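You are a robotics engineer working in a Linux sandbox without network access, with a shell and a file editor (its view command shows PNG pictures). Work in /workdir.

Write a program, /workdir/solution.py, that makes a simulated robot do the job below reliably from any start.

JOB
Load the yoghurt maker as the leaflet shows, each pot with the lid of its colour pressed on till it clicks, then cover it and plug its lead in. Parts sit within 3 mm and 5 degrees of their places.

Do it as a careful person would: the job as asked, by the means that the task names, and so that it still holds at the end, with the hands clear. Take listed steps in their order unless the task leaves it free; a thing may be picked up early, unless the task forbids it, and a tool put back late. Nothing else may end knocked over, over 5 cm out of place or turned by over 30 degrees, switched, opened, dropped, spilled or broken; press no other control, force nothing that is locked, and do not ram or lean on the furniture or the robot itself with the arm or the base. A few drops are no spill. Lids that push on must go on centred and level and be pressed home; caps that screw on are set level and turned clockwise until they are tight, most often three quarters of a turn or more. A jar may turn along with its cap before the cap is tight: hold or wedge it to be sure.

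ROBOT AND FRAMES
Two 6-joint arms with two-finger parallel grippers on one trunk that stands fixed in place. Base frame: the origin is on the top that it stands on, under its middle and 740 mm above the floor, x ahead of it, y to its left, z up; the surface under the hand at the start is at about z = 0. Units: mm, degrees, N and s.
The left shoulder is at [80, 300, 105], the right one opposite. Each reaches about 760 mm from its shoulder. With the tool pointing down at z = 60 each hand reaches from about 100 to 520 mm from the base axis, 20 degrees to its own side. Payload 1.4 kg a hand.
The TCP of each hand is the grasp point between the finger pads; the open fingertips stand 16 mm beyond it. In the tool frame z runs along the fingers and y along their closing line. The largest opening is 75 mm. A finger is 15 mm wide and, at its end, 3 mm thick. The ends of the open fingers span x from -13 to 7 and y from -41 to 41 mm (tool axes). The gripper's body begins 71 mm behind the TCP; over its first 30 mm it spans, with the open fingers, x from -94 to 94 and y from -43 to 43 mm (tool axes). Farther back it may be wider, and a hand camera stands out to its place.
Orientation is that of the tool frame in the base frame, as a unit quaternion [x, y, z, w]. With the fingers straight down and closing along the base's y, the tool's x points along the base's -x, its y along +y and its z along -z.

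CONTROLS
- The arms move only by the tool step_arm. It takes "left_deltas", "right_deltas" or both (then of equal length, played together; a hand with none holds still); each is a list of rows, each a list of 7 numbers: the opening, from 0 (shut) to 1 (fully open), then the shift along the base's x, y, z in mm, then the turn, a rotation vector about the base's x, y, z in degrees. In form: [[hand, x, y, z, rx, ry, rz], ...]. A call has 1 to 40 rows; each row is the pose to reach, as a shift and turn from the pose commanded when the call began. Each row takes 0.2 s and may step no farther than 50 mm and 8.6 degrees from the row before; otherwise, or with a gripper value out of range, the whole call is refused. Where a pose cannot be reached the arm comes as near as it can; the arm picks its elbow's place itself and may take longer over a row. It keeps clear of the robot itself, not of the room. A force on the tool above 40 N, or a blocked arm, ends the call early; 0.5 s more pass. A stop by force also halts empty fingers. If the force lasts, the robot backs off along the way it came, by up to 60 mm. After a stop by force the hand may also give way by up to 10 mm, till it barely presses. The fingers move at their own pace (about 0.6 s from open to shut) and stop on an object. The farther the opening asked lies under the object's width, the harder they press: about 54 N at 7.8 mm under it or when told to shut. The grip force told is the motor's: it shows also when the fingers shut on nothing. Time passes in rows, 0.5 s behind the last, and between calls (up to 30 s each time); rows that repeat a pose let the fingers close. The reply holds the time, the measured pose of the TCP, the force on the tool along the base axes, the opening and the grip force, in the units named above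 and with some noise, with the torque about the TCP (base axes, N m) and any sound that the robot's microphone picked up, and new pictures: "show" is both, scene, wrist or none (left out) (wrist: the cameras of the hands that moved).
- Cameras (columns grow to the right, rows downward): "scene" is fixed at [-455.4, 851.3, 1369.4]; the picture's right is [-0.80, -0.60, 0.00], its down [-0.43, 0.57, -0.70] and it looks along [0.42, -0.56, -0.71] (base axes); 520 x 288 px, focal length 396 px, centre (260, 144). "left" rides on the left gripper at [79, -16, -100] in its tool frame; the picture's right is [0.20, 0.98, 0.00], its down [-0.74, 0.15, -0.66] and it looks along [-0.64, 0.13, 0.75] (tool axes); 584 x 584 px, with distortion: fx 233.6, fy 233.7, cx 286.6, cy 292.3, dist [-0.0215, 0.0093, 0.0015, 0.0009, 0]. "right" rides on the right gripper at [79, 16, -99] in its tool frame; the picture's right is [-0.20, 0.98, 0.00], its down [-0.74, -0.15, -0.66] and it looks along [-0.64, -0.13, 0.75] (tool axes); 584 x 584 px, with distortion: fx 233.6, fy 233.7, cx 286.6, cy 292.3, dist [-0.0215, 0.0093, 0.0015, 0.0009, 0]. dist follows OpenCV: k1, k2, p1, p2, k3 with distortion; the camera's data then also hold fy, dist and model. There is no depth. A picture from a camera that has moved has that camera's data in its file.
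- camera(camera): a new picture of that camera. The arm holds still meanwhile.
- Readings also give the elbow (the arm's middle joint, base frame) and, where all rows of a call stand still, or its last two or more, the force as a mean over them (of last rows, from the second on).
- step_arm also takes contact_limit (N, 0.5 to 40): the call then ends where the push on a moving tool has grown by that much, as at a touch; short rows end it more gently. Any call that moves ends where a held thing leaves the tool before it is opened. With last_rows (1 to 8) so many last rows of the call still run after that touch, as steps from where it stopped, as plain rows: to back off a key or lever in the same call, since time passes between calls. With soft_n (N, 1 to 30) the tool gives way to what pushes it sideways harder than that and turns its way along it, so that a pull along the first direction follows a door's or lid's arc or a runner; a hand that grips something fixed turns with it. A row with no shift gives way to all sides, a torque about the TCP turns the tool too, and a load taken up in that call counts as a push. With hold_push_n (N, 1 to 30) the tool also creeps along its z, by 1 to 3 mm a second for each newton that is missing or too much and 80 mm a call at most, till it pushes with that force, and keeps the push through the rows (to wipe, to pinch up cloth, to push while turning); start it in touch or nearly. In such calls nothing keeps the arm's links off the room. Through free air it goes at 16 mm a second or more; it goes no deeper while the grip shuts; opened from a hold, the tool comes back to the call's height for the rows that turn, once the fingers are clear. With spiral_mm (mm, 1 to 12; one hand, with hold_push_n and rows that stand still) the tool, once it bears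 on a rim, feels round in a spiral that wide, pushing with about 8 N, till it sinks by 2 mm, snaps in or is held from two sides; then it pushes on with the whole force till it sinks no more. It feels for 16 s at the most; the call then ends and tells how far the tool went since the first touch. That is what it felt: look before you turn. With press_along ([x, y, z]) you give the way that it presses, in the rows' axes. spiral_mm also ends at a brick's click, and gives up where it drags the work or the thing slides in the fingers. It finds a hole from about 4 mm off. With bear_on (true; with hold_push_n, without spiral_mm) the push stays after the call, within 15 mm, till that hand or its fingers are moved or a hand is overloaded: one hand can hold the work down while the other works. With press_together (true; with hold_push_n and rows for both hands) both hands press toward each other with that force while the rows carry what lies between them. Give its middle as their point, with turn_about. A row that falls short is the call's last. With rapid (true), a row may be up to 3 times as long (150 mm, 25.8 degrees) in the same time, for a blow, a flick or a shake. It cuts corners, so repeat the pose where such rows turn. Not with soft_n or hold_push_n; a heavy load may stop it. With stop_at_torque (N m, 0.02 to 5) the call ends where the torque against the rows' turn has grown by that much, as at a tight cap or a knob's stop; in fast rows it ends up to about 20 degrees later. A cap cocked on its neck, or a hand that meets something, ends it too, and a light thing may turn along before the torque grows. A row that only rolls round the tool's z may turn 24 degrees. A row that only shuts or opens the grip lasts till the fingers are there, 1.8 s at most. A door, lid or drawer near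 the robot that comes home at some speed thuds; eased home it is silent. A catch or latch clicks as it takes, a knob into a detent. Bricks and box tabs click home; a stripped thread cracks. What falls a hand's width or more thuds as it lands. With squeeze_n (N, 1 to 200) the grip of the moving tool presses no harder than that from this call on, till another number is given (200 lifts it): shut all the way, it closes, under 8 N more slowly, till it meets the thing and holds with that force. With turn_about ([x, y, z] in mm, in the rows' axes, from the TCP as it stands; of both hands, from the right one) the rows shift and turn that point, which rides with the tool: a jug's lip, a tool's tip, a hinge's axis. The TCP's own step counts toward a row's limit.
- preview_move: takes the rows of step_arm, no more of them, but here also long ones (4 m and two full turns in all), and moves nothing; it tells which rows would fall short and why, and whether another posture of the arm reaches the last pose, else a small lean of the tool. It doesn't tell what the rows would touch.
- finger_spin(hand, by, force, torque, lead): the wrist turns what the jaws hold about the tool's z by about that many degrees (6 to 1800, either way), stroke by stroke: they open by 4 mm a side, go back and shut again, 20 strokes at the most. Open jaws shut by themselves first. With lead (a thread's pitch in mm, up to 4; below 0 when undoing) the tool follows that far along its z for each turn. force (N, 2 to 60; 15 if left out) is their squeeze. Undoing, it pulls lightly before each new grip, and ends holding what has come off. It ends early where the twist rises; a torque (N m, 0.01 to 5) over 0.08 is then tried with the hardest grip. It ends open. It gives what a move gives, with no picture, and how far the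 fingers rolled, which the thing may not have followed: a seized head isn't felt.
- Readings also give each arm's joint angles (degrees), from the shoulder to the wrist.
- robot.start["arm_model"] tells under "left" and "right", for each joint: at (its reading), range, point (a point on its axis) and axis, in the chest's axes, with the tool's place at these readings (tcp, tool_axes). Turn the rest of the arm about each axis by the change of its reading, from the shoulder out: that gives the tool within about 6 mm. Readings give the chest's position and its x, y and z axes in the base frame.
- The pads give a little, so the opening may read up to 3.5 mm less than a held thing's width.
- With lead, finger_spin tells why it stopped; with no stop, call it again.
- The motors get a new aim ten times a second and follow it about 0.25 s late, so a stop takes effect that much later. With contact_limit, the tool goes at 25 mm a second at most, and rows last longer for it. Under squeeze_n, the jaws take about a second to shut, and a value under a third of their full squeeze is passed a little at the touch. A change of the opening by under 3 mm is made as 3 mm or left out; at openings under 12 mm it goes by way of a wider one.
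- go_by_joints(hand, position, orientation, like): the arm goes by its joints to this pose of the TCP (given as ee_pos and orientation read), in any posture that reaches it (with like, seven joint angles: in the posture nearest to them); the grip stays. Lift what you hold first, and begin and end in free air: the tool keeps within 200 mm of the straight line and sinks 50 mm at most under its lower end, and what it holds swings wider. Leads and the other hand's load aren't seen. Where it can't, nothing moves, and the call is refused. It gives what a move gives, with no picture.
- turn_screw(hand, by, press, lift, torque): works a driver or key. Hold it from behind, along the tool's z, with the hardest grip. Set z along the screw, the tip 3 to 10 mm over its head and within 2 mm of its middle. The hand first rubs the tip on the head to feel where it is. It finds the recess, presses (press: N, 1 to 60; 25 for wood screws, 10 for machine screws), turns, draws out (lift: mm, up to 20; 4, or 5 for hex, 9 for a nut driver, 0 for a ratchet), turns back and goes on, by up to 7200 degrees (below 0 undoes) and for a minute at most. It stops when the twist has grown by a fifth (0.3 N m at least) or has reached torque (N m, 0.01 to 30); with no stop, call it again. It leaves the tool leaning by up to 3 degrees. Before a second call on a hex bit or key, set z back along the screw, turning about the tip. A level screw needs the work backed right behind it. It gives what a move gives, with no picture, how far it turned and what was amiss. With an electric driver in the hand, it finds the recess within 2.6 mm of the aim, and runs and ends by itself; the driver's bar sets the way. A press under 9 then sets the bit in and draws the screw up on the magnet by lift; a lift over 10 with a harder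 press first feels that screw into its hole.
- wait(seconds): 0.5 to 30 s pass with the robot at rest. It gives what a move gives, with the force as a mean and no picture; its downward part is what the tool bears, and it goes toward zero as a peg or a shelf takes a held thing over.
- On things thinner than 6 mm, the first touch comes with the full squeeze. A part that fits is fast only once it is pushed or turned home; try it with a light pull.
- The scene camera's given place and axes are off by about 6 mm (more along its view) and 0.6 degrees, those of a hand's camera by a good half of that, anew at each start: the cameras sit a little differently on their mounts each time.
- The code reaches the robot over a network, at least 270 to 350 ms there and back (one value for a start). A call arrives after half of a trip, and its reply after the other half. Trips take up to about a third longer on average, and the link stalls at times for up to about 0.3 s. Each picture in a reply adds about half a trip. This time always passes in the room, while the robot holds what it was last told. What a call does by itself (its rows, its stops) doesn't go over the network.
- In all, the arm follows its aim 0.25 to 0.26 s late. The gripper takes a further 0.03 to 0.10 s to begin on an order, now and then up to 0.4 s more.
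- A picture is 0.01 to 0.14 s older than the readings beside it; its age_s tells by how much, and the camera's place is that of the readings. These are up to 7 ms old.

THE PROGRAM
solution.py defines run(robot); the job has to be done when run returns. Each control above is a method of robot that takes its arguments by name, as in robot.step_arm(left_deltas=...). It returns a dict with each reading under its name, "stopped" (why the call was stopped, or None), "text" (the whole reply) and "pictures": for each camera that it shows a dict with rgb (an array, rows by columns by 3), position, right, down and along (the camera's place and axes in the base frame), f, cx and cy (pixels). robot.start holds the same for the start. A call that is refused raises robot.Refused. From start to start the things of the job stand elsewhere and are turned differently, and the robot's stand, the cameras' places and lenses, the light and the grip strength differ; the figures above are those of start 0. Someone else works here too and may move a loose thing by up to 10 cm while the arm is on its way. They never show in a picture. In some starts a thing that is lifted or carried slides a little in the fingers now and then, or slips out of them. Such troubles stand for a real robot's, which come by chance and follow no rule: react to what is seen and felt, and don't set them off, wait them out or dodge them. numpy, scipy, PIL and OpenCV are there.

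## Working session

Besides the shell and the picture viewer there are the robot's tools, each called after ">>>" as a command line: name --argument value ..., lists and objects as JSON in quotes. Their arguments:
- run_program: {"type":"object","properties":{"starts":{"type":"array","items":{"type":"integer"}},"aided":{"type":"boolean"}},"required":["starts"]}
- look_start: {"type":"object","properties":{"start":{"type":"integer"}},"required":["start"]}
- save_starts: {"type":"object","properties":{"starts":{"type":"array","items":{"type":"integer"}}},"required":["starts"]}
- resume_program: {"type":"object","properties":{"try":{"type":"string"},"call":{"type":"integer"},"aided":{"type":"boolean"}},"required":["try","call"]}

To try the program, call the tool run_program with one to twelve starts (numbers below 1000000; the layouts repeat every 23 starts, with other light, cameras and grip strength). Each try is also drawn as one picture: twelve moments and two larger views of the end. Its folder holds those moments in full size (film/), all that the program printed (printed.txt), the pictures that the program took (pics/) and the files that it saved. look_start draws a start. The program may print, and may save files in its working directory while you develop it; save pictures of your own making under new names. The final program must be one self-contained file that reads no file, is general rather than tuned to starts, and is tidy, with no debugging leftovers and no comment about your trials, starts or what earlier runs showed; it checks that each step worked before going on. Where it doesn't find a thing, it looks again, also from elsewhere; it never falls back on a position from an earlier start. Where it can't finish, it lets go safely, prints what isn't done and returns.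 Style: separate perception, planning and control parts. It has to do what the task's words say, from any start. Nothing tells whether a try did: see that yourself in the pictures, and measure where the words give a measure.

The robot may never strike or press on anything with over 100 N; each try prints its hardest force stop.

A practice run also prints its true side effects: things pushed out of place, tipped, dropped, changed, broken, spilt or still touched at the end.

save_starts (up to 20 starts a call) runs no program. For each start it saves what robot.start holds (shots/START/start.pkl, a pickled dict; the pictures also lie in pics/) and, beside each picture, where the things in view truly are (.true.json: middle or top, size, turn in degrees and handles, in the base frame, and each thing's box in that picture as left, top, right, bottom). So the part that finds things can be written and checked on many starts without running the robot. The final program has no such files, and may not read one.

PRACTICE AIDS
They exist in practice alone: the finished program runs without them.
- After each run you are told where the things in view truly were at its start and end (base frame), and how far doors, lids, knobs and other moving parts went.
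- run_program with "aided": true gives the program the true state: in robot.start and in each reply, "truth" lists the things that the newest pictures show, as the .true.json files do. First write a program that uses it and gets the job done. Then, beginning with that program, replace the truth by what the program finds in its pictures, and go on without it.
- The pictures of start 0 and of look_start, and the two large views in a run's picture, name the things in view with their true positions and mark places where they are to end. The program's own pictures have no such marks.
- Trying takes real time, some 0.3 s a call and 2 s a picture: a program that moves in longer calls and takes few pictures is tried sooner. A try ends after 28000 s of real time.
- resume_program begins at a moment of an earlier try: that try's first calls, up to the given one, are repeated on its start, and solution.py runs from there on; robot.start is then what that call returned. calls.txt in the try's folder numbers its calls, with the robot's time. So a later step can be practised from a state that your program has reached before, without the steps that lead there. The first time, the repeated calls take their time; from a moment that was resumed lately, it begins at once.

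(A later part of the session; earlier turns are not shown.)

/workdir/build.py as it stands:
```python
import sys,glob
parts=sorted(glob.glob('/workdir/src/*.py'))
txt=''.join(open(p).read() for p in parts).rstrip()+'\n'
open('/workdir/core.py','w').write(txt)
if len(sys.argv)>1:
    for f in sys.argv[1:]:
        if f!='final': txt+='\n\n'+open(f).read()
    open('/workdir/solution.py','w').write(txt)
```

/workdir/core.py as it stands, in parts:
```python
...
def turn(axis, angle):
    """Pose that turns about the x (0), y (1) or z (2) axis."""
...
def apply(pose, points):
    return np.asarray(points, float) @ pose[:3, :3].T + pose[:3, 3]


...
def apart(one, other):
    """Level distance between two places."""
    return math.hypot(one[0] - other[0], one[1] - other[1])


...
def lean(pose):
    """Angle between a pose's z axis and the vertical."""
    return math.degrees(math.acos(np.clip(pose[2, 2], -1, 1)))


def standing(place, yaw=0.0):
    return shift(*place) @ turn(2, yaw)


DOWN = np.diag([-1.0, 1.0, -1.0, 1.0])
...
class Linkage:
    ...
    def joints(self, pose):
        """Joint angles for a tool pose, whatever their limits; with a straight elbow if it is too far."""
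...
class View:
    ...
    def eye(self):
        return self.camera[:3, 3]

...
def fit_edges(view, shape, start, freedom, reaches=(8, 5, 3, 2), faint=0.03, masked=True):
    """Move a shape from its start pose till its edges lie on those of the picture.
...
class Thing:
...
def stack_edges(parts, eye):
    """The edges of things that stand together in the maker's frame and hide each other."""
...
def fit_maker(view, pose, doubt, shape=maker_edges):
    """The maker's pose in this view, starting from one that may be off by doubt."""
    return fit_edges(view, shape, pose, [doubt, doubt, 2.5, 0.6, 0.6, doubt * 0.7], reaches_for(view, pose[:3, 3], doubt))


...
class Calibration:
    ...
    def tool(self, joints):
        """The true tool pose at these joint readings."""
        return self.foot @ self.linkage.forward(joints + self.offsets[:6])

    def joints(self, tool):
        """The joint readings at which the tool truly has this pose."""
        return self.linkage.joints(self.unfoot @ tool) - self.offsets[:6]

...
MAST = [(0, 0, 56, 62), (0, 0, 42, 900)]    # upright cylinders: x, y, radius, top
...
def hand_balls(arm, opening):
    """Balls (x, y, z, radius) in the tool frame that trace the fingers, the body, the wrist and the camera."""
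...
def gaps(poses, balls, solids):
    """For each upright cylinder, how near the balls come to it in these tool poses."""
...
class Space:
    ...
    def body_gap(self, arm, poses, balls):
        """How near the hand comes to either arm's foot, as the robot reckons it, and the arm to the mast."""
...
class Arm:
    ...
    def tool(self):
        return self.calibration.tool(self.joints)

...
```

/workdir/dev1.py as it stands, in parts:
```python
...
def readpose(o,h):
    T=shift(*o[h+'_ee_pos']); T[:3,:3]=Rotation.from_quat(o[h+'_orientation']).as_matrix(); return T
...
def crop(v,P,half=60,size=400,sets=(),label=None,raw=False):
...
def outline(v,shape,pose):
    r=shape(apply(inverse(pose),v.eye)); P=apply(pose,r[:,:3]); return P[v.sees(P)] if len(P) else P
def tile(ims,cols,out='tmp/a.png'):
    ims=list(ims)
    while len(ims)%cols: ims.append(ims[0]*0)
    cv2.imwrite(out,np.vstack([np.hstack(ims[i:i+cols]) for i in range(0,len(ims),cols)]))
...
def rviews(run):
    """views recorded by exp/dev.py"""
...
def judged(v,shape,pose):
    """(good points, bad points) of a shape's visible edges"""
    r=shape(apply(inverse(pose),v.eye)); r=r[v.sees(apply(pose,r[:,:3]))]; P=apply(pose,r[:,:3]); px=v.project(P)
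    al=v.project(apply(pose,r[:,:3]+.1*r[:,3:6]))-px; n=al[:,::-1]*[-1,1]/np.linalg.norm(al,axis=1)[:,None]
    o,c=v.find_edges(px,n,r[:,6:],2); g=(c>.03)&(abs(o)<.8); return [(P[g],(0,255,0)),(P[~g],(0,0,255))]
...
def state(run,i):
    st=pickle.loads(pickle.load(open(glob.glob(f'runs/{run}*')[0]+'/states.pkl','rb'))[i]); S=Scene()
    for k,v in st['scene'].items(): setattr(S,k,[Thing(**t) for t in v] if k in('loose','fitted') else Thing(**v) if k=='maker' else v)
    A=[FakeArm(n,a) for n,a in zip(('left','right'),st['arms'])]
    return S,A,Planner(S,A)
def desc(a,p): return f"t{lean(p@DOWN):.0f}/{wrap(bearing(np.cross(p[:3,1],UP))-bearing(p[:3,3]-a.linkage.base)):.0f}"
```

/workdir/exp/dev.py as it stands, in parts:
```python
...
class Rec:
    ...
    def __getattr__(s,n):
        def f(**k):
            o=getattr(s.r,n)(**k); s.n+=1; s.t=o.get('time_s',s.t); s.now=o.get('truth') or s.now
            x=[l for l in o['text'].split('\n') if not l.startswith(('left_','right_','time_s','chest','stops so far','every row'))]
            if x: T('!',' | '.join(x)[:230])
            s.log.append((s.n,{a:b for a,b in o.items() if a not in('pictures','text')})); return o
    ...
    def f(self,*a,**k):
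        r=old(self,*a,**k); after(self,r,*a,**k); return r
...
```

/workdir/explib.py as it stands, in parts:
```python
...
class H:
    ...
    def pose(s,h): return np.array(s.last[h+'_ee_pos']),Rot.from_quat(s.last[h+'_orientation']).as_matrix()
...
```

```bash
cd /workdir && sed -i "s/if not l.startswith(('left_','right_','time_s','chest','stops so far','every row'))\]/if not l.startswith(('left_','right_','time_s','chest','stops so far','every row')) and 'joints allow a turn' not in l]/" exp/dev.py && cat > trc <<'EOF'
#!/bin/bash
# ./trc RUN FROM TO : trace lines between call numbers
awk -v a=${2:-0} -v b=${3:-99999} '$1+0>=a && $1+0<=b' /workdir/runs/$1*/trace.txt | sed -E "s/(\| )?(left|right) joints allow a turn.*z of: \[[^]]*\]? ?\|?//; s/\| (left|right) joints allow.*//; s/out of reach, approached as far as the arm can//; s/array\(//g" | grep -vE '^[0-9]+ [0-9]+s ! *$' | cut -c1-${W:-200}
EOF
chmod +x trc; ./trc 026_start9 300 370; echo ......; ./trc 026_start9 600 720
```

```text
300 554s  drift 0.83
300 554s  load [-0.1 -0.2 11.4] pitch 14.16 lean 0.43 [389.1 100.8 117.8] 0.97/35 0.97/35 w 54.3 ([393., 103., 117.]), 0)
300 554s  maker True [387.  100.8   2. ] 45.12 0.59/238 n2 ([392.3, 100.3,   0. ]), 45.0)
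302 557s  load [-0.1 -0.2 11.4] pitch 14.32 lean 0.64 [384.9 102.6 108.4] 0.78/28 0.78/29 w 54.3 ([389., 104., 106.]), 1)
302 557s  maker True [387.4 101.3   3.1] 44.75 0.66/263 n2 ([392.3, 100.3,   0. ]), 45.0)
304 560s  load [-6.1 -0.3 18.8] pitch 15.94 lean 1.91 [392.6  99.7  94.2] 0.69/25 0.84/31 w 54.3 ([392., 103., 101.]), 1)
304 560s  maker True [387.3 101.4   2.1] 44.93 0.61/245 n2 ([392.3, 100.3,   0. ]), 45.0)
310 568s  load [-5.7 -0.4 18.4] pitch 16.11 lean 0.33 [386.2 101.5  98.8] 0.78/29 0.81/30 w 54.3 ([385., 104., 105.]), 1)
310 568s  maker True [387.8 102.    2.4] 45.0 0.64/261 n2 ([392.3, 100.3,   0. ]), 45.0)
317 577s  sink 2.27 off [-0.1 -0.7] F [ 0.2 -0.8  7.5]
318 579s   bear 9 [-0.5  0.6 -1.3  0.2  0.3  0.3] [ 0.8 -1.7 11.8] False
319 580s   bear 12 [-0.8  0.9 -5.3  0.2  0.8  0.3] [-1.8  0.5 16.7] False
320 582s   bear 15 [-1.8  1.4 -7.6  0.3  0.5  0.2] [-2.   1.  24.8] False
321 584s   bear 18 [ -3.    2.  -11.8   0.4   0.7   0.2] [-1.3 -1.2 27.8] False
322 585s   bear 21 [ -3.1   2.3 -13.2   0.3   0.9   0.3] [-3.   0.8 38.5] False
323 586s !  stopped in row 2 (left hand): the force on the tool passed its limit at 40 N (the readings are from after the stop); the commanded pose is now the measured one
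323 586s TROUBLE lid_pot the left arm was stopped: stopped in row 2 (left hand): the force on the tool passed its limit at 40 N (the readings are from after the stop); the commanded pose is now the me
327 593s  load [-8.  -0.6 13.2] pitch 14.07 lean 0.6 [387.4 102.6 116.2] 0.38/14 0.62/23 w 54.3 ([384., 107., 119.]), 18)
327 593s  maker True [387.9 102.3   2.4] 44.97 0.60/251 n2 ([392.3, 100.3,   0. ]), 45.0)
329 597s  load [-2.8 -0.8  5.8] pitch 10.19 lean 2.22 [381.  109.8 111.8] 0.62/23 0.80/28 w 54.3 ([382., 112., 108.]), 16)
329 597s  maker True [387.9 102.1   1.4] 44.93 0.64/256 n2 ([392.3, 100.3,   0. ]), 45.0)
333 602s  load [-2.6 -0.6 13.5] pitch 7.87 lean 2.52 [387.9 101.4  89. ] 0.66/23 0.75/27 w 54.3 ([390., 105.,  92.]), 14)
333 602s  maker True [386.9 100.7   2.5] 44.87 0.69/265 n2 ([392.3, 100.3,   0. ]), 45.0)
343 616s  sink -1.85 off [ 0.5 -0.3] F [ 2.1 -1.1  9. ]
344 618s   bear 9 [ 0.6 -0.9 -4.   0.5  0.1  0.1] [ 0.4 -0.6 14.2] False
345 619s   bear 12 [ 0.1  0.1 -5.4  0.6  0.2  0.3] [ 2.3 -1.3 23. ] False
346 620s   bear 15 [-0.9  0.1 -7.3  0.7  0.5  0.2] [ 1.3 -1.  27.4] False
347 622s !  heard: snap
347 622s   bear 18 [ -0.2  -0.3 -13.3   0.6   0.6   0.4] [ 1.3  0.1 26.7] True
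348 624s   bear 0 [ 1.3 -1.1 -8.6  0.2 -0.5  0.4] [ 0.8  0.9 12.1] True
352 630s  admit True 0.96/44 [-0.1  0.3 -1.8] ([391., 102.,  76.]), 0)
352 630s STEP 10 lid_pot ('purple', 2) cpu61
352 630s plan 3 fit left purple lid [576.3 366.8   0. ] t20/0 [368.5 170.3  79. ] 3.58
354 636s  drift 3.25
354 636s  confirm purple lid True [585.2 367.2  11.5] 0.98/45 ([579., 367.,   0.]), 0)
354 636s plan 1 fit left purple lid [585.2 367.2  11.5] t20/0 [368.5 170.3  79. ] 3.88
357 641s  drift 2.53
357 641s  confirm purple lid False [585.2 367.2  11.5] 0.37/17 ([579., 367.,   0.]), 0)
357 641s TROUBLE lid_pot the purple lid is no longer where it was
359 645s plan 3 fit left purple lid [491.6 590.8   0. ] t20/0 [368.5 170.3  79. ] 3.58
361 650s  drift 5.0
361 650s  confirm purple lid True [498.2 593.8  13.5] 0.96/45 ([494., 588.,   0.]), 0)
361 650s plan 1 fit left purple lid [498.2 593.8  13.5] t20/0 [368.5 170.3  79. ] 3.78
364 656s  drift 2.73
364 656s  confirm purple lid False [498.2 593.8  13.5] 0.37/17 ([494., 588.,   0.]), 0)
364 656s TROUBLE lid_pot the purple lid is no longer where it was
366 659s plan 3 fit left purple lid [498.2 593.8  13.5] t20/0 [368.5 170.3  79. ] 3.78
368 664s  drift 5.34
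368 664s  confirm purple lid True [494.6 591.2   6. ] 0.98/45 ([494., 588.,   0.]), 0)
368 664s plan 1 fit left purple lid [494.6 591.2   6. ] t20/0 [368.5 170.3  79. ] 3.68
......
604 1071s  sink 0.11 off [-0.   0.6] F [ 5.5 -1.6 -0.1]
608 1077s  load [-5.5 -0.  72.2] pitch 60.6 lean 0.45 [758.3 231.1  58.2] 0.60/15 0.81/21 w 31.0 ([756., 231.,  44.]), 3)
610 1084s  load [-12.5   0.   71.9] pitch 58.71 lean 0.84 [359.1 391.5 104.9] 0.69/18 0.77/23 w 31.0 ([352., 389.,  96.]), 5)
612 1089s  load [-16.2  -0.   71.1] pitch 58.87 lean 1.49 [359.2 393.5  18.4] 0.67/20 0.72/23 w 31.0 ([349., 390.,   9.]), 5)
622 1102s  sink 5.81 off [2.6 1. ] F [-4.3 -1.8  6.3]
626 1108s  drift 0.87
626 1108s plan 1 fit left cover [376.2 395.2   0. ] t15/0 [391.  100.6  44.9] 0.51
628 1112s  drift 1.49
628 1112s  confirm cover True [358.  389.2   4.8] 0.74/32 ([365., 391.,   0.]), 0)
628 1112s plan 1 fit left cover [358.  389.2   4.8] t15/0 [391.  100.6  44.9] 0.51
631 1117s  confirm cover True [358.1 389.3   4.6] 0.80/35 ([365., 391.,   0.]), 0)
638 1126s  sink -0.19 off [0.  0.4] F [ 0.2 -0.1  1.5]
642 1132s  load [ 0.2 -0.  77.2] pitch 15.64 lean 2.06 [352.3 390.1  41.6] 1.00/26 1.00/26 w 31.2 ([361., 391.,  38.]), 2)
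644 1138s  drift 0.59
644 1138s  load [-0.   0.  77.4] pitch 15.69 lean 1.52 [385.7 103.1 111.7] 1.00/26 1.00/26 w 31.2 ([392., 102., 109.]), 1)
644 1138s  maker False [391.  100.6   0.9] 45.08 0.34/209 n179 ([392.3, 100.3,   0. ]), 45.0)
644 1138s TROUBLE put_cover_on the maker is not where it was
648 1157s  drift 0.58
648 1157s  load [-0.1  0.  77.4] pitch 15.77 lean 2.26 [384.5 104.9 108.6] 1.00/26 1.00/26 w 31.2 ([392., 103., 105.]), 2)
648 1157s  maker False [391.  100.6   0.9] 45.08 0.36/219 n179 ([392.3, 100.3,   0. ]), 45.0)
648 1157s TROUBLE put_cover_on the maker is not where it was
651 1174s ! left hand : row 1 (row 1: joint 4 at its end (1 is at the shoulder); short by 8.0 mm and 1.0 degrees) 
653 1178s  load [-2.5  0.3 81.7] pitch 15.24 lean 1.18 [354.9 390.   31.6] 0.62/16 0.74/20 w 31.9 ([364., 386.,  30.]), 11)
657 1183s  sink 2.08 off [ 2.1 -0. ] F [ 2.5 -2.4  7.7]
661 1189s plan 1 fit left cover [363.2 390.7   0. ] t15/0 [391.  100.6  44.9] 0.51
663 1192s  confirm cover True [361.3 389.    4.3] 0.77/34 ([369., 390.,   0.]), 0)
663 1192s plan 1 fit left cover [361.3 389.    4.3] t15/0 [391.  100.6  44.9] 0.51
666 1196s  confirm cover True [361.6 387.6   4.7] 0.82/36 ([369., 390.,   0.]), 0)
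672 1204s  sink -0.26 off [-1.2 -0.6] F [0.9 0.  0.5]
676 1209s  load [-1.5  0.1 77.8] pitch 14.45 lean 0.37 [359.7 390.3  47.4] 1.00/25 1.00/26 w 31.2 ([367., 391.,  43.]), 0)
678 1216s  drift 0.58
678 1216s  load [-1.7  0.1 77.9] pitch 14.43 lean 0.45 [380.  105.8 118.5] 1.00/25 1.00/25 w 31.2 ([387., 106., 116.]), 0)
678 1216s  maker False [391.  100.6   0.9] 45.08 0.36/232 n179 ([392.3, 100.3,   0. ]), 45.0)
678 1216s TROUBLE put_cover_on the maker is not where it was
682 1236s  load [-1.7  0.1 78. ] pitch 14.42 lean 0.68 [380.8 106.4 119.1] 1.00/25 1.00/26 w 31.2 ([387., 105., 116.]), 0)
682 1236s  maker False [391.  100.6   0.9] 45.08 0.35/228 n179 ([392.3, 100.3,   0. ]), 45.0)
682 1236s TROUBLE put_cover_on the maker is not where it was
686 1260s  load [-1.8  0.1 78.1] pitch 14.46 lean 0.68 [358.2 390.4  33.8] 1.00/25 1.00/25 w 31.2 ([365., 392.,  30.]), 1)
693 1269s  sink -1.39 off [0.1 0.1] F [-1.3  0.  12.7]
697 1275s plan 1 fit left cover [364.5 388.8   0. ] t15/0 [391.  100.6  44.9] 0.51
699 1278s  confirm cover True [362.8 388.4   4.3] 0.77/34 ([370., 389.,   0.]), 0)
699 1278s plan 1 fit left cover [362.8 388.4   4.3] t15/0 [391.  100.6  44.9] 0.51
702 1282s  confirm cover True [362.7 388.5   4.8] 0.80/35 ([370., 389.,   0.]), 0)
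709 1292s  sink 0.18 off [-0.5  0.5] F [0.6 0.  0.8]
713 1298s  drift 0.88
713 1298s  load [-0.2  0.  78.4] pitch 15.48 lean 1.08 [359.9 389.2  49.9] 1.00/25 1.00/25 w 31.2 ([368., 390.,  46.]), 1)
715 1304s  drift 0.58
715 1304s  load [-0.5  0.  78.6] pitch 15.38 lean 0.27 [389.1 102.4 118.9] 1.00/25 1.00/25 w 31.2 ([395., 102., 116.]), 0)
715 1304s  maker False [391.  100.6   0.9] 45.08 0.38/233 n179 ([392.3, 100.3,   0. ]), 45.0)
715 1304s TROUBLE put_cover_on the maker is not where it was
719 1331s  load [-0.7  0.  78.8] pitch 15.63 lean 1.71 [357.9 391.1  34.4] 1.00/25 1.00/25 w 31.2 ([366., 394.,  31.]), 1)
```

```bash
cd /workdir && cat > tmp/z1.py <<'EOF'
from dev1 import *
V,log=pickle.load(open('runs/026_start9/views.pkl','rb'))
for n,o in log:
    if 351<=n<=372 and 'left_ee_pos' in o: print(n,o['time_s'],o['left_ee_pos'],o['left_joint angles'],o['left_ft_force'])
for x in V:
    if 351<=x['n']<=372: print(x['n'],x['pic'].get('age_s'))
EOF
./py tmp/z1.py; grep -h drift runs/026_*/trace.txt | awk '{print int($4)}' | sort -n | uniq -c; grep -c drift runs/026_*/trace.txt; sed -n 350,372p runs/026_start9/calls.txt | cut -c1-150
```

```text
351 628.4 [389.1, 100.1, 133.9] [32.3, 27.0, 0.0, 68.1, 76.0, 88.0, -17.1] [-1.9, 1.7, -1.1]
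352 629.5 [388.9, 100.2, 133.9] [32.3, 27.1, 0.0, 68.1, 76.1, 88.0, -17.1] [-1.8, 1.9, -1.2]
353 635.2 [567.4, 369.1, 129.9] [-7.4, 56.2, 0.0, 19.9, 81.9, 89.8, -4.1] [-1.8, -0.7, -0.4]
354 636.2 [569.7, 369.1, 127.6] [-7.4, 56.5, 0.0, 19.9, 81.4, 89.8, -4.1] [-1.7, -0.7, -0.5]
356 640.3 [583.5, 369.8, 62.4] [-7.2, 57.7, 0.0, 33.0, 69.7, 90.2, -4.0] [4.4, 0.9, 0.7]
357 641.3 [583.2, 370.0, 59.9] [-7.2, 57.6, 0.0, 33.6, 69.3, 90.2, -4.0] [5.4, 0.5, 1.0]
358 643.7 [552.5, 366.4, 123.4] [-7.2, 54.4, 0.0, 24.5, 82.9, 90.3, -4.1] [3.7, 0.3, -0.4]
359 645.1 [551.3, 366.3, 122.8] [-7.2, 54.2, 0.0, 24.9, 82.9, 90.3, -4.1] [4.2, 0.9, 0.8]
360 649.3 [482.0, 591.9, 128.8] [-34.0, 56.9, 0.0, 18.7, 82.4, 90.7, -4.4] [-1.4, -0.5, 0.1]
361 650.3 [486.0, 594.3, 127.0] [-34.0, 57.3, 0.0, 18.7, 81.3, 90.7, -4.4] [-1.5, -0.4, -0.6]
363 654.4 [493.0, 598.0, 61.9] [-33.9, 58.0, 0.0, 32.3, 70.8, 90.7, -4.5] [3.2, 2.8, 1.2]
364 655.5 [495.5, 599.1, 61.8] [-33.9, 58.0, 0.0, 32.5, 70.0, 90.7, -4.5] [2.5, 2.4, 0.1]
365 657.7 [480.6, 590.4, 130.7] [-33.9, 55.6, 0.0, 20.9, 81.6, 90.9, -4.4] [-1.7, -1.2, -1.1]
366 659.2 [481.3, 590.6, 131.7] [-33.9, 55.6, 0.0, 20.6, 81.6, 90.9, -4.4] [-2.2, -0.3, -0.9]
367 662.5 [481.4, 590.2, 128.5] [-33.9, 55.5, 0.0, 21.5, 81.1, 90.8, -4.4] [-1.8, -1.3, 0.5]
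368 663.5 [485.7, 593.2, 129.5] [-33.9, 56.6, 0.0, 19.3, 81.1, 90.8, -4.3] [-2.2, -0.1, -1.0]
370 667.7 [489.2, 594.6, 55.0] [-33.8, 54.5, 0.0, 40.4, 66.1, 90.8, -4.4] [3.6, 1.9, 0.7]
371 668.7 [492.9, 596.6, 57.5] [-33.8, 54.4, 0.0, 40.3, 65.3, 90.7, -4.3] [1.5, 1.6, 1.2]
372 670.4 [488.5, 591.7, 38.5] [-33.7, 49.9, 0.0, 53.0, 56.3, 90.5, -3.9] [2.8, 1.9, 1.5]
352 0.035
354 0.052
357 0.036
361 0.03
364 0.037
368 0.04
371 0.028
    270 0
     67 1
     16 2
      7 3
      3 4
      3 5
      2 6
      2 8
      1 13
runs/026_start0/trace.txt:59
runs/026_start12/trace.txt:60
runs/026_start21/trace.txt:64
runs/026_start4/trace.txt:43
runs/026_start7/trace.txt:20
runs/026_start8/trace.txt:61
runs/026_start9/trace.txt:64
350 627.0 s step_arm
351 628.4 s step_arm
352 629.5 s step_arm
353 635.2 s step_arm
354 636.2 s step_arm
355 637.7 s preview_move
356 640.3 s step_arm
357 641.3 s step_arm
358 643.7 s step_arm
359 645.1 s step_arm
360 649.3 s step_arm
361 650.3 s step_arm
362 651.8 s preview_move
363 654.4 s step_arm
364 655.5 s step_arm
365 657.7 s step_arm
366 659.2 s step_arm
367 662.5 s step_arm
368 663.5 s step_arm
369 665.0 s preview_move
370 667.7 s step_arm
371 668.7 s step_arm
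372 670.4 s step_arm
```

```bash
cd /workdir && cat > tmp/z2.py <<'EOF'
from dev1 import *
V=rviews('026_start9'); ims=[]
for n,P in ((354,(573,367,0)),(357,(573,367,0)),(361,(488,588,0)),(364,(488,588,0)),(368,(488,588,0)),(371,(488,588,0))):
    v=V[n]; t=Thing('lid','purple',standing(P)); f=fit_edges(v,t.edges,t.pose,[12,12,12,0,0,0],(24,16,10,6,4,3,2,2))
    print(n,f.pose[:3,3],f.share,v.eye,lean(v.tool@DOWN))
    ims.append(crop(v,np.add(P,[0,0,8]),110,330,[(outline(v,t.edges,t.pose),(0,255,0))],n))
tile(ims,3)
EOF
./py tmp/z2.py
```

```text
354 [584.82 367.17  12.08] 0.9782608695652174 [453.96 340.18 194.26] 20.463211334143296
357 [576.64 366.81   4.7 ] 1.0 [471.09 341.76 132.17] 17.801979969540433
361 [497.78 593.52  14.17] 0.9782608695652174 [396.07 514.51 192.53] 21.14155831598398
364 [491.56 588.71   6.41] 1.0 [408.99 521.89 134.19] 17.9209003794886
368 [494.45 591.13   6.28] 0.9782608695652174 [395.35 513.51 194.57] 21.3581890968627
371 [490.6  587.99   5.22] 1.0 [405.95 519.1  128.86] 18.402079027336605
```

View /workdir/tmp/a.png

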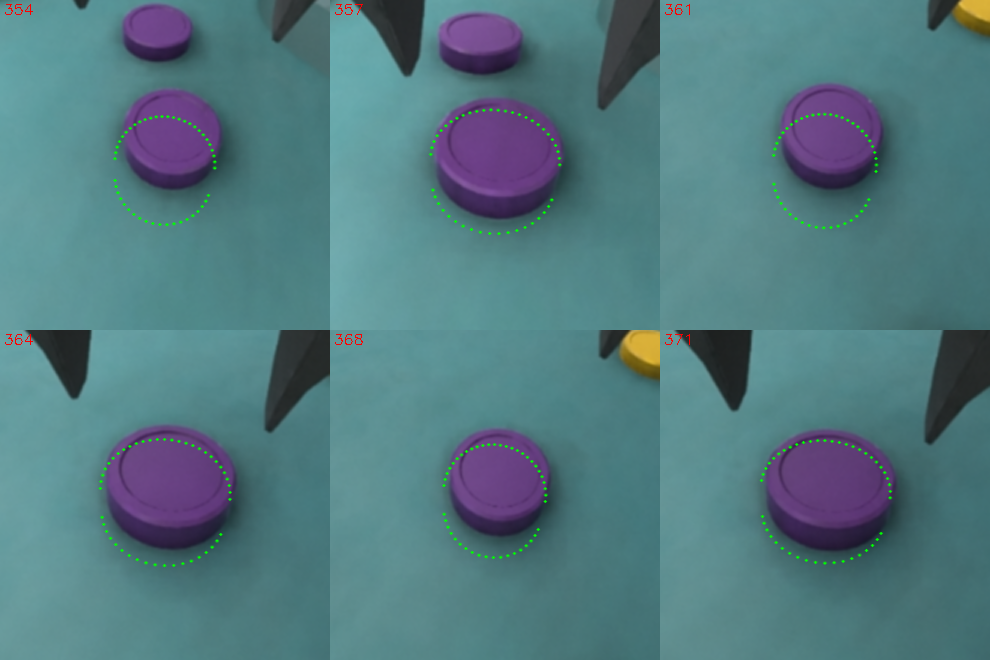

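```bash
cd /workdir && cat > tmp/z3.py <<'EOF'
from dev1 import *
V=rviews('026_start9'); ims=[]
for n,m in ((302,302),(304,304),(310,310),(327,327),(329,329),(333,333)):
    v=V[n]; l=v.load; l0=V[302].load
    p=v.tool@l0.pose
    nxt=V[min(k for k in V if k>n)].load
    ims.append(crop(v,p[:3,3]+[0,0,8],110,440,[(outline(v,l.edges,p),(0,255,0))]+([(outline(v,l.edges,v.tool@nxt.pose),(0,0,255))] if nxt else []),n))
tile(ims,3)
EOF
./py tmp/z3.py
```

```text
(no output)
```

View /workdir/tmp/a.png

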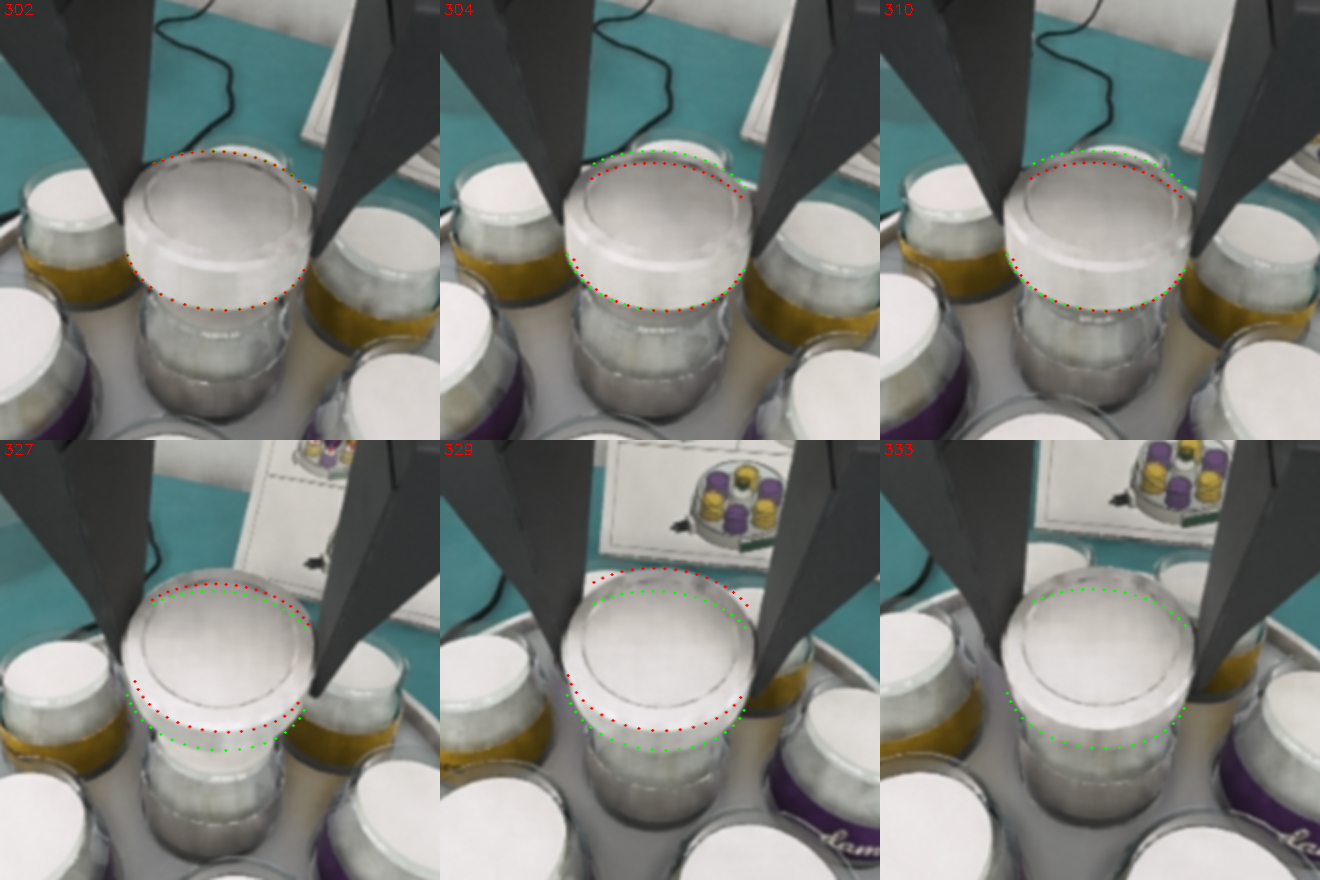

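```bash
cd /workdir && for s in 0 4 12; do sed -n '/STEP 16/,/STEP 17/p' runs/026_start$s/trace.txt | grep -E "maker|confirm|TROUBLE|sink|admit" | cut -c1-150 | head -24; echo; done; cat > tmp/z4.py <<'EOF'
from dev1 import *
ims=[]
for run,n in (('026_start9',644),('026_start12',652)):
    v=rviews(run)[n]; S=v.scene
    parts=[Thing("maker","white",np.eye(4))]+[p for p in S.fitted if p.kind in('pot','lid')]
    held=replace(v.load,pose=v.tool@v.load.pose); v.blockers=[held.blocker]
    sh=lambda eye: stack_edges(parts,eye)
    f=fit_maker(v,S.maker.pose,8,sh); print(f.pose[:3,3],f.share)
    ims.append(crop(v,S.maker.place+[0,0,80],230,690,judged(v,sh,f.pose),n))
tile(ims,2)
EOF
./py tmp/z4.py
```

```text
628 1122s  confirm cover True [528.4  22.3   5.8] 0.95/42 (array([532.,  22.,   0.]), 0)
631 1126s  confirm cover True [528.   23.1   7.4] 1.00/42 (array([532.,  22.,   0.]), 0)
638 1135s  sink -0.76 off [-0.7 -0.2] F [ 0.   0.6 -0.9]
644 1148s  maker True [ 295.2 -308.    -0.4] 74.46 0.56/273 n179 (array([ 295.4, -308.3,    0. ]), 74.0)
646 1165s  maker True [ 295.3 -307.1   -0.1] 74.47 0.55/277 n179 (array([ 295.4, -308.3,    0. ]), 74.0)
648 1181s  maker True [ 295.6 -306.9   -0. ] 74.6 0.58/278 n2 (array([ 295.4, -308.3,    0. ]), 74.0)
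659 1195s  sink 1.59 off [-0.4 -0. ] F [-3.9  0.2  6. ]
663 1201s  admit True 0.83/35 [-0.9 -1.3  1.7] (array([ 296., -306.,   44.]), 0)

541 1073s  confirm cover True [548.   66.1   5.4] 1.00/44 (array([556.,  63.,   0.]), 0)
544 1078s  confirm cover True [547.1  66.9   6.8] 1.00/44 (array([556.,  63.,   0.]), 0)
549 1085s  sink -1.67 off [-1.6 -1. ] F [4.5 2.7 0.9]
555 1098s  maker True [ 351.1 -299.4    1.7] 90.1 0.53/233 n179 (array([ 357.2, -302.5,    0. ]), 90.0)
557 1115s  maker True [ 350.9 -299.1    1.5] 90.18 0.54/244 n179 (array([ 357.2, -302.5,    0. ]), 90.0)
559 1131s  maker True [ 351.3 -298.9    1.8] 90.24 0.55/234 n179 (array([ 357.2, -302.5,    0. ]), 90.0)
570 1158s  sink 0.4 off [-0.1 -0.3] F [-3.8  0.8  6.2]
574 1164s  admit True 0.88/37 [-0.2 -0.2  0.6] (array([ 356., -300.,   44.]), 0)

623 1124s  confirm cover True [480.7 586.3   6.7] 0.88/38 (array([491., 586.,   0.]), 0)
626 1128s  confirm cover False [480.7 586.3   6.7] 0.93/40 (array([491., 586.,   0.]), 0)
626 1128s TROUBLE put_cover_on the cover is no longer where it was
630 1134s  confirm cover True [480.7 587.    7.2] 0.88/37 (array([491., 586.,   0.]), 0)
633 1138s  confirm cover False [480.7 587.    7.2] 0.88/37 (array([491., 586.,   0.]), 0)
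633 1138s TROUBLE put_cover_on the cover is no longer where it was
637 1144s  confirm cover True [481.8 588.    7.2] 0.86/36 (array([491., 586.,   0.]), 0)
640 1148s  confirm cover True [482.9 588.    9.1] 0.88/38 (array([491., 586.,   0.]), 0)
646 1156s  sink 0.72 off [ 0.7 -0.2] F [4.9 2.2 1.7]
652 1169s  maker False [369.2 262.1   0.1] 122.42 0.42/254 n179 (array([383.7, 263.3,   0. ]), 123.0)
652 1169s TROUBLE put_cover_on the maker is not where it was
656 1188s  maker False [369.2 262.1   0.1] 122.42 0.42/253 n179 (array([383.7, 263.3,   0. ]), 123.0)
656 1188s TROUBLE put_cover_on the maker is not where it was
668 1224s  sink -2.09 off [ 0.  -0.3] F [2.3 2.1 6. ]
674 1232s  confirm cover True [481.  585.8   7.8] 0.91/39 (array([491., 587.,   0.]), 0)
677 1236s  confirm cover True [482.  587.4   7.9] 0.93/40 (array([491., 587.,   0.]), 0)
688 1251s  sink -0.97 off [-0.2 -0.3] F [3.9 1.9 1.4]
694 1263s  maker False [369.2 262.1   0.1] 122.42 0.43/258 n179 (array([383.7, 263.3,   0. ]), 123.0)
694 1263s TROUBLE put_cover_on the maker is not where it was
708 1300s  sink -3.0 off [-0.5 -0.3] F [1.7 1.1 7.1]

[388.49 101.88   1.62] 0.3404255319148936
[369.23 261.68  -1.57] 0.41956882255389716
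```

View /workdir/tmp/a.png

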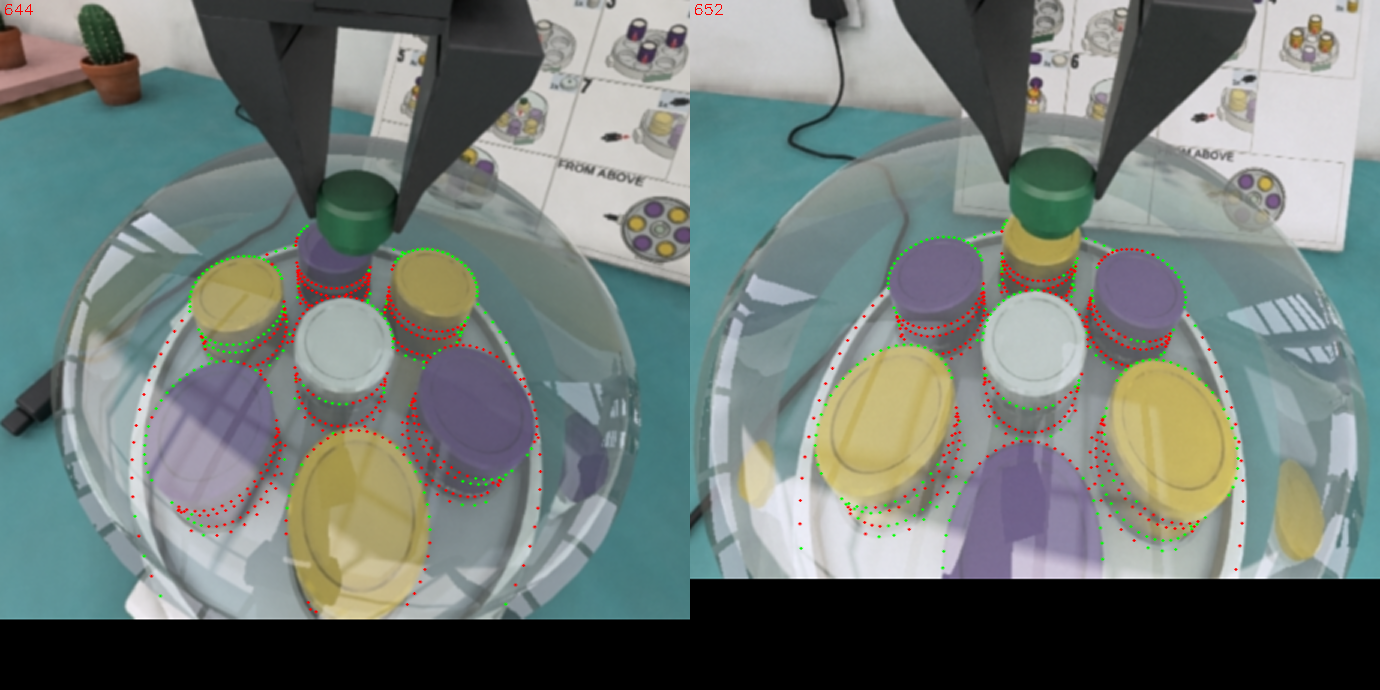

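```bash
cd /workdir && ./trc 026_start0 144 160; echo; ./trc 026_start4 24 38; echo; ./trc 026_start21 450 466; echo; sed -n '/STEP 16/,$p' runs/026_start21/trace.txt | grep -v "joints allow" | cut -c1-150 | head -30; grep survey runs/026_start21/trace.txt
```

```text
147 292s  drift 0.64
147 292s  admit True 0.54/38 [-0.2 -0.4 -1.5] ([ 294., -306.,   24.]), 0)
147 292s STEP 3 load_pot ('purple', 2) cpu36
147 292s plan 3 fit right purple pot [ 323.7 -623.7    0. ] t15/0 [ 243.5 -256.7   26. ] 1.37
149 298s  drift 0.65
149 298s  confirm purple pot True [ 326.5 -620.5    2.6] 0.82/60 ([ 325., -618.,    0.]), 0)
149 298s plan 1 fit right purple pot [ 326.5 -620.5    2.6] t15/0 [ 243.5 -256.7   26. ] 1.37
152 303s  confirm purple pot False [ 326.5 -620.5    2.6] 0.01/1 ([ 299., -670.,    0.]), 0)
152 303s TROUBLE load_pot the purple pot is no longer where it was
154 306s plan 3 fit right purple pot [ 326.5 -620.5    2.6] t15/0 [ 243.5 -256.7   26. ] 1.37
156 310s plan 2 fit right purple pot [ 254.5 -512.8    0. ] t15/0 [ 243.5 -256.7   26. ] 1.37
158 315s  confirm purple pot True [ 256.4 -511.4    1.2] 0.85/61 ([ 256., -509.,    0.]), 0)
158 315s plan 1 fit right purple pot [ 256.4 -511.4    1.2] t15/0 [ 243.5 -256.7   26. ] 1.37

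24 62s survey [ 347.9 -301.5    0. ] [[-0. ,  0.1, -0. ,  1.4,  0.7,  1.3, -0.4,  1.3,  0.5,  0.1, -0.4]), [-0.1,  0.1,  0.1,  1.2, -1.4, -1.5,  0.4, -1.3,  0.7,  0.1, -0.3])] pli2.2@321,228 wli2.3@34
24 62s STEP 1 face_socket () cpu32
24 62s lookout [ 269.2 -119.8    0. ]
26 100s turn 0 [ 269.2 -119.8    0. ] 179.93
26 100s STEP 2 load_pot ('white', 0) cpu34
26 100s plan 1 fit right white pot [ 164. -316.    0.] t5/-35 [ 347.9 -301.5   24. ] 3.3
28 109s  confirm white pot True [ 163.1 -316.5    1.5] 0.79/50 ([ 170., -315.,    0.]), 0)
28 109s plan 1 fit right white pot [ 163.1 -316.5    1.5] t5/-30 [ 347.9 -301.5   24. ] 3.14
31 115s  drift 0.59
31 115s  confirm white pot False [ 163.1 -316.5    1.5] 0.08/5 ([ 151., -371.,    0.]), 0)
31 115s TROUBLE load_pot the white pot is no longer where it was
33 119s plan 1 fit right white pot [ 163.1 -316.5    1.5] t5/-30 [ 347.9 -301.5   24. ] 3.14
35 123s plan 1 fit right white pot [ 144.6 -373.7    0. ] t10/-30 [ 347.9 -301.5   24. ] 3.92
37 128s  confirm white pot True [ 144.3 -373.6    0.2] 0.82/51 ([ 151., -371.,    0.]), 0)
37 128s plan 1 fit right white pot [ 144.3 -373.6    0.2] t10/-30 [ 347.9 -301.5   24. ] 4.0

453 783s  drift 0.52
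453 783s  admit True 0.96/45 [ 0.5 -1.2 -0.9] ([538., 172.,  76.]), 0)
453 783s STEP 13 lid_pot ('yellow', 1) cpu63
453 783s plan 3 fit left yellow lid [ 137.9 -138.     0. ] t15/0 [489.5 228.8  79.9] 3.39
455 792s  confirm yellow lid True [ 138.8 -137.8    2. ] 1.00/46 ([ 142., -139.,    0.]), 0)
455 792s plan 1 fit left yellow lid [ 138.8 -137.8    2. ] t15/0 [489.5 228.8  79.9] 3.39
458 798s  drift 0.85
458 798s  confirm yellow lid False [ 138.8 -137.8    2. ] 0.00/0 ([  45., -117.,    0.]), 0)
458 798s TROUBLE lid_pot the yellow lid is no longer where it was
460 801s plan 3 fit left yellow lid [ 138.8 -137.8    2. ] t15/0 [489.5 228.8  79.9] 3.39
462 805s plan 2 fit left yellow lid [504.1 456.2   0. ] t15/0 [489.5 228.8  79.9] 3.69
464 815s  confirm yellow lid True [502.7 453.2   2.4] 0.98/45 ([504., 452.,   0.]), 0)
464 815s plan 1 fit left yellow lid [502.7 453.2   2.4] t15/0 [489.5 228.8  79.9] 3.59

609 1077s STEP 16 put_cover_on () cpu80
609 1077s plan 1
609 1077s lookout [825.9 280.2   0. ]
611 1084s  drift 0.59
611 1084s plan 1
611 1084s lookout [549.9 135.4   3.9]
613 1090s plan 1
613 1090s lookout [510. 300.   0.]
615 1095s plan 1
615 1095s lookout [404.7  10.7   0. ]
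617 1100s plan 1
617 1100s lookout [137.6  10.2   0. ]
619 1107s plan 1
619 1107s lookout [404.  540.9   0. ]
621 1116s plan 1
621 1116s lookout [155.8 563.1   0. ]
623 1122s plan 1
623 1122s lookout [670.6 192.3   0. ]
625 1132s  drift 0.79
625 1132s plan 1
625 1132s lookout [ 510. -300.    0.]
628 1148s plan 1
628 1148s lookout [404.7 -10.7   0. ]
630 1154s plan 1
630 1154s lookout [137.6 -10.2   0. ]
632 1160s plan 1
632 1160s lookout [ 404.  -540.9    0. ]
634 1169s plan 1
634 1169s lookout [ 155.8 -563.1    0. ]
636 1175s plan 1
24 60s survey [458.1 175.7   0. ] [array([ 0.9, -0.2, -0.3, -0.9,  2.4, -1.1, -8.4, -0.5, -0.3,  0. , -0.1]), array([-0. ,  0.3,  0.2,  3. ,  0.4,  1.7,  8.4,  0.5, -0.6, -0.2, -0.6])] yli1.4@503,453 yli0.3@757,510 pli1.7@366,408 pli1.5@424,555 pli0.9@694,407 wli0.7@591,424 gco0.6@805,288 ypo2.0@282,95 ppo2.1@354,-10 ypo2.1@233,236 ppo1.3@429,-77 ypo1.2@165,-7 ppo2.3@267,-85 yli1.4@137,-138 wpo1.1@48,87
```

```bash
cd /workdir && ./trc 026_start8 560 640 | head -60; grep survey runs/026_start8/trace.txt
```

```text
561 1053s  confirm yellow lid True [ 126.5 -401.7   -0.5] 0.96/43 ([ 131., -399.,    0.]), 0)
561 1053s plan 1 fit right yellow lid [ 126.5 -401.7   -0.5] t5/60 [ 465.8 -331.    77.2] 8.97
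562 1053s ! right hand would fall short: row 1 (row 1: the arm would meet the robot's body; short by 24.0 mm and 0.0 degrees; another posture of the arm reaches the last pose)
562 1053s plan 1 fit right yellow lid [ 126.5 -401.7   -0.5] t15/56 [ 465.8 -331.    77.2] 9.4
563 1053s ! right hand would fall short: row 1 (row 1: the arm would meet the robot's body; short by 41.0 mm and 4.0 degrees; another posture of the arm reaches the last pose)
563 1053s plan 1 fit right yellow lid [ 126.5 -401.7   -0.5] t5/70 [ 465.8 -331.    77.2] 11.3
564 1053s ! right hand would fall short: row 1 (row 1: the arm would meet the robot's body; short by 46.0 mm and 4.0 degrees; no clear posture reaches the last pose from here; it does with the tool tu
564 1053s plan 1 fit right yellow lid [ 126.5 -401.7   -0.5] t0/65 [ 465.8 -331.    77.2] 11.7
565 1053s ! right hand would fall short: row 1 (row 1: the arm would meet the robot's body; short by 22.0 mm and 1.0 degrees; another posture of the arm reaches the last pose)
565 1053s plan 1 fit right yellow lid [ 126.5 -401.7   -0.5] t0/-15 [ 465.8 -331.    77.2] 12.22
566 1053s ! right hand would fall short: row 1 (row 1: the arm would meet the robot's body; short by 66.0 mm and 44.0 degrees; another posture of the arm reaches the last pose)
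566 1053s plan 1
566 1053s plan 1
566 1053s lookout [ 126.5 -401.7   -0.5]
568 1074s plan 1 fit right yellow lid [ 127.1 -402.9    0. ] t10/66 [ 465.8 -331.    77.2] 9.77
570 1081s  drift 0.7
570 1081s  confirm yellow lid True [ 127.4 -400.5    0.1] 0.98/45 ([ 131., -399.,    0.]), 0)
570 1081s plan 1
570 1081s plan 1
570 1081s lookout [ 127.4 -400.5    0.1]
572 1094s plan 1 fit right yellow lid [ 127.1 -402.8    0. ] t10/66 [ 465.8 -331.    77.2] 9.81
574 1102s  confirm yellow lid True [ 127.6 -400.6   -0.6] 1.00/46 ([ 131., -399.,    0.]), 0)
574 1102s plan 1
574 1102s plan 1
574 1102s lookout [ 127.6 -400.6   -0.6]
576 1115s plan 1 fit right yellow lid [ 127.  -402.9    0. ] t5/-20 [ 465.8 -331.    77.2] 10.25
578 1120s  confirm yellow lid True [ 125.3 -403.    -0.1] 0.98/45 ([ 131., -399.,    0.]), 0)
578 1120s plan 1
578 1120s plan 1
578 1120s lookout [ 125.3 -403.    -0.1]
580 1131s plan 1 fit right yellow lid [ 128.1 -402.5    0. ] t0/75 [ 465.8 -331.    77.2] 13.22
582 1138s  confirm yellow lid True [ 126.3 -401.8   -0.2] 1.00/45 ([ 131., -399.,    0.]), 0)
582 1138s plan 1
582 1138s plan 1
582 1138s lookout [ 126.3 -401.8   -0.2]
584 1150s plan 1 fit right yellow lid [ 126.9 -403.     0. ] t5/-20 [ 465.8 -331.    77.2] 10.27
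586 1156s  confirm yellow lid True [ 125.4 -403.2   -0.3] 0.93/43 ([ 131., -399.,    0.]), 0)
586 1156s plan 1
586 1156s plan 1
586 1156s lookout [ 125.4 -403.2   -0.3]
588 1167s plan 1 fit right yellow lid [ 127.6 -402.6    0. ] t0/75 [ 465.8 -331.    77.2] 13.28
590 1174s  confirm yellow lid True [ 125.8 -401.8   -0.3] 1.00/45 ([ 131., -399.,    0.]), 0)
590 1174s plan 1
590 1174s plan 1
590 1174s lookout [ 125.8 -401.8   -0.3]
592 1186s plan 1 fit right yellow lid [ 127.1 -403.3    0. ] t5/-20 [ 465.8 -331.    77.2] 10.1
594 1192s  confirm yellow lid True [ 125.3 -403.1   -0.3] 0.89/41 ([ 131., -399.,    0.]), 0)
594 1192s plan 1
594 1192s TROUBLE lid_pot the lid could not be fetched
596 1199s plan 1
596 1199s lookout [ 125.3 -403.1   -0.3]
598 1206s plan 1 fit right yellow lid [ 127.5 -402.6    0. ] t0/75 [ 465.8 -331.    77.2] 13.31
600 1214s  confirm yellow lid True [ 126.2 -401.8   -0.8] 0.96/43 ([ 131., -399.,    0.]), 0)
600 1214s plan 1
600 1214s plan 1
600 1214s lookout [ 126.2 -401.8   -0.8]
602 1227s plan 1 fit right yellow lid [ 127.1 -403.     0. ] t10/66 [ 465.8 -331.    77.2] 9.76
604 1235s  confirm yellow lid True [ 127.8 -401.    -0.6] 0.98/45 ([ 131., -399.,    0.]), 0)
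604 1235s plan 1
604 1235s plan 1
24 61s survey [ 399.5 -302.9    0. ] [array([ 0.6,  0. , -0.3, -0.6,  0.5, -1. , -1.2, -0.2,  0.9,  0.1, -0.5]), array([ 0.4,  0.2, -0. ,  1. ,  1.6, -3.3,  1.2,  0.2,  0.7,  0. , -0.3])] yli2.1@346,187 pli2.8@340,45 wli1.7@476,209 gco1.5@510,23 ppo0.9@126,-612 yli1.8@174,-82 yli1.4@126,-402 pli1.8@181,89 pli0.9@123,-209 dpl0.2@82,-275 ppo1.5@349,-516 ypo0.7@238,-666 ypo1.0@448,-488 ypo0.9@399,-632 ppo0.9@484,-580 wpo0.6@530,-658 dpl0.9@274,-123
```

```bash
cd /workdir && cat > tmp/z5.py <<'EOF'
from dev1 import *
V,log=pickle.load(open('runs/026_start7/views.pkl','rb'))
S,A,P=state('026_start7',8); a=A[0]; print(a.calibration.offsets, a.calibration.mount[:3,3])
for n,o in log:
    if 281<=n<=294 and 'left_ee_pos' in o:
        T=readpose(o,'left'); q=a.linkage.joints(T); tool=a.calibration.tool(q)
        cam=apply(T,[79,-16,-100])
        print(n,o['left_ee_pos'],desc(a,T),q.round(1),'cam r,z',round(apart(cam,a.linkage.base),1),cam[2].round(1),'gap',round(P.body_gap(a,[tool],hand_balls(a,75)),1),'mast',gaps([T],hand_balls(a,75),MAST))
EOF
./py tmp/z5.py; ls exp tmp | tr '\n' ' '
```

```text
[-0.05  0.06  0.27  2.49 -1.31  1.55  2.11  1.29 -1.49  0.29 -0.55] [ 77.21 -14.17 -95.36]
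281 [16.4, 93.1, 141.3] t27/13 [105.2 -28.7 123.6  58.7  98.   14.5] cam r,z 110.6 193.4 gap 66.3 mast [71.97  3.6 ]
283 [22.8, 91.2, 118.3] t28/-1 [101.4 -30.  129.7  52.7  91.4  -0.8] cam r,z 96.5 169.8 gap 42.7 mast [53.99  1.57]
284 [22.7, 90.9, 118.4] t28/-1 [101.5 -30.  129.7  52.6  91.6  -0.8] cam r,z 96.7 169.7 gap 42.9 mast [53.86  1.39]
285 [21.5, 90.0, 94.9] t28/-2 [101.6 -30.2 135.2  47.   91.2  -1.3] cam r,z 97.3 145.6 gap 31.5 mast [37.05  0.84]
286 [21.4, 88.9, 89.7] t28/-2 [101.5 -30.1 136.4  45.4  91.1  -1.3] cam r,z 98.2 140.0 gap 29.7 mast [33.45  0.16]
287 [21.1, 88.4, 83.8] t28/-2 [101.5 -29.8 137.6  44.   91.   -1.4] cam r,z 98.8 134.2 gap 28.0 mast [30.82 -0.49]
288 [20.5, 88.9, 77.9] t28/-2 [101.7 -29.9 139.   42.6  91.   -1.3] cam r,z 98.3 128.1 gap 25.6 mast [30.17  0.1 ]
289 [19.1, 84.4, 74.2] t30/-2 [101.5 -29.8 140.2  40.1  90.7  -1.3] cam r,z 101.9 121.9 gap 27.5 mast [25.68 -2.21]
290 [19.5, 82.3, 70.2] t30/-1 [101.2 -29.5 141.   38.6  90.6  -1.2] cam r,z 103.7 117.4 gap 28.5 mast [23.26 -3.7 ]
291 [19.2, 81.7, 68.0] t30/-1 [101.3 -29.5 141.7  37.7  90.7  -1. ] cam r,z 104.2 114.5 gap 28.6 mast [22.37 -3.75]
292 [18.8, 81.7, 67.9] t30/-1 [101.4 -29.5 141.7  37.7  90.7  -1. ] cam r,z 104.3 114.4 gap 28.7 mast [22.55 -3.84]
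293 [18.8, 81.7, 67.9] t30/-1 [101.4 -29.5 141.7  37.7  90.7  -1. ] cam r,z 104.3 114.4 gap 28.7 mast [22.55 -3.84]
294 [18.8, 81.7, 67.8] t30/-1 [101.4 -29.5 141.7  37.6  90.7  -1. ] cam r,z 104.3 114.3 gap 28.7 mast [22.53 -3.84]
exp: common.py dev.py e1.py e10.py e11.py e12.py e13.py e2.py e3.py e4.py e5.py e6.py e7.py e8.py e9.py  tmp: b.png ba.pkl c1.py f1.py g1.py g2.py g3.py gm.pkl k1.py k2.py lay.py lay2.py lg.py m1.py main.py o1.txt obs.pkl p0.py p1.py p2.py p3.py p4.py p5.py p6.py p7.py r1.py r2.py sc0.png sc1.png src_old surv.pkl surveys.pkl t.py t2.py v005.pkl v1.py v2.py v3.py v4.py v5.py v6.py w0.py w1.py w2.py w3.py w4.py w5.py w6.py x0.py x1.py x2.py x3.py x4.py x5.py x6.py x7.py x8.py x9.py y1.py y2.py y3.py y4.py z1.py z2.py z3.py z4.py z5.py 
```

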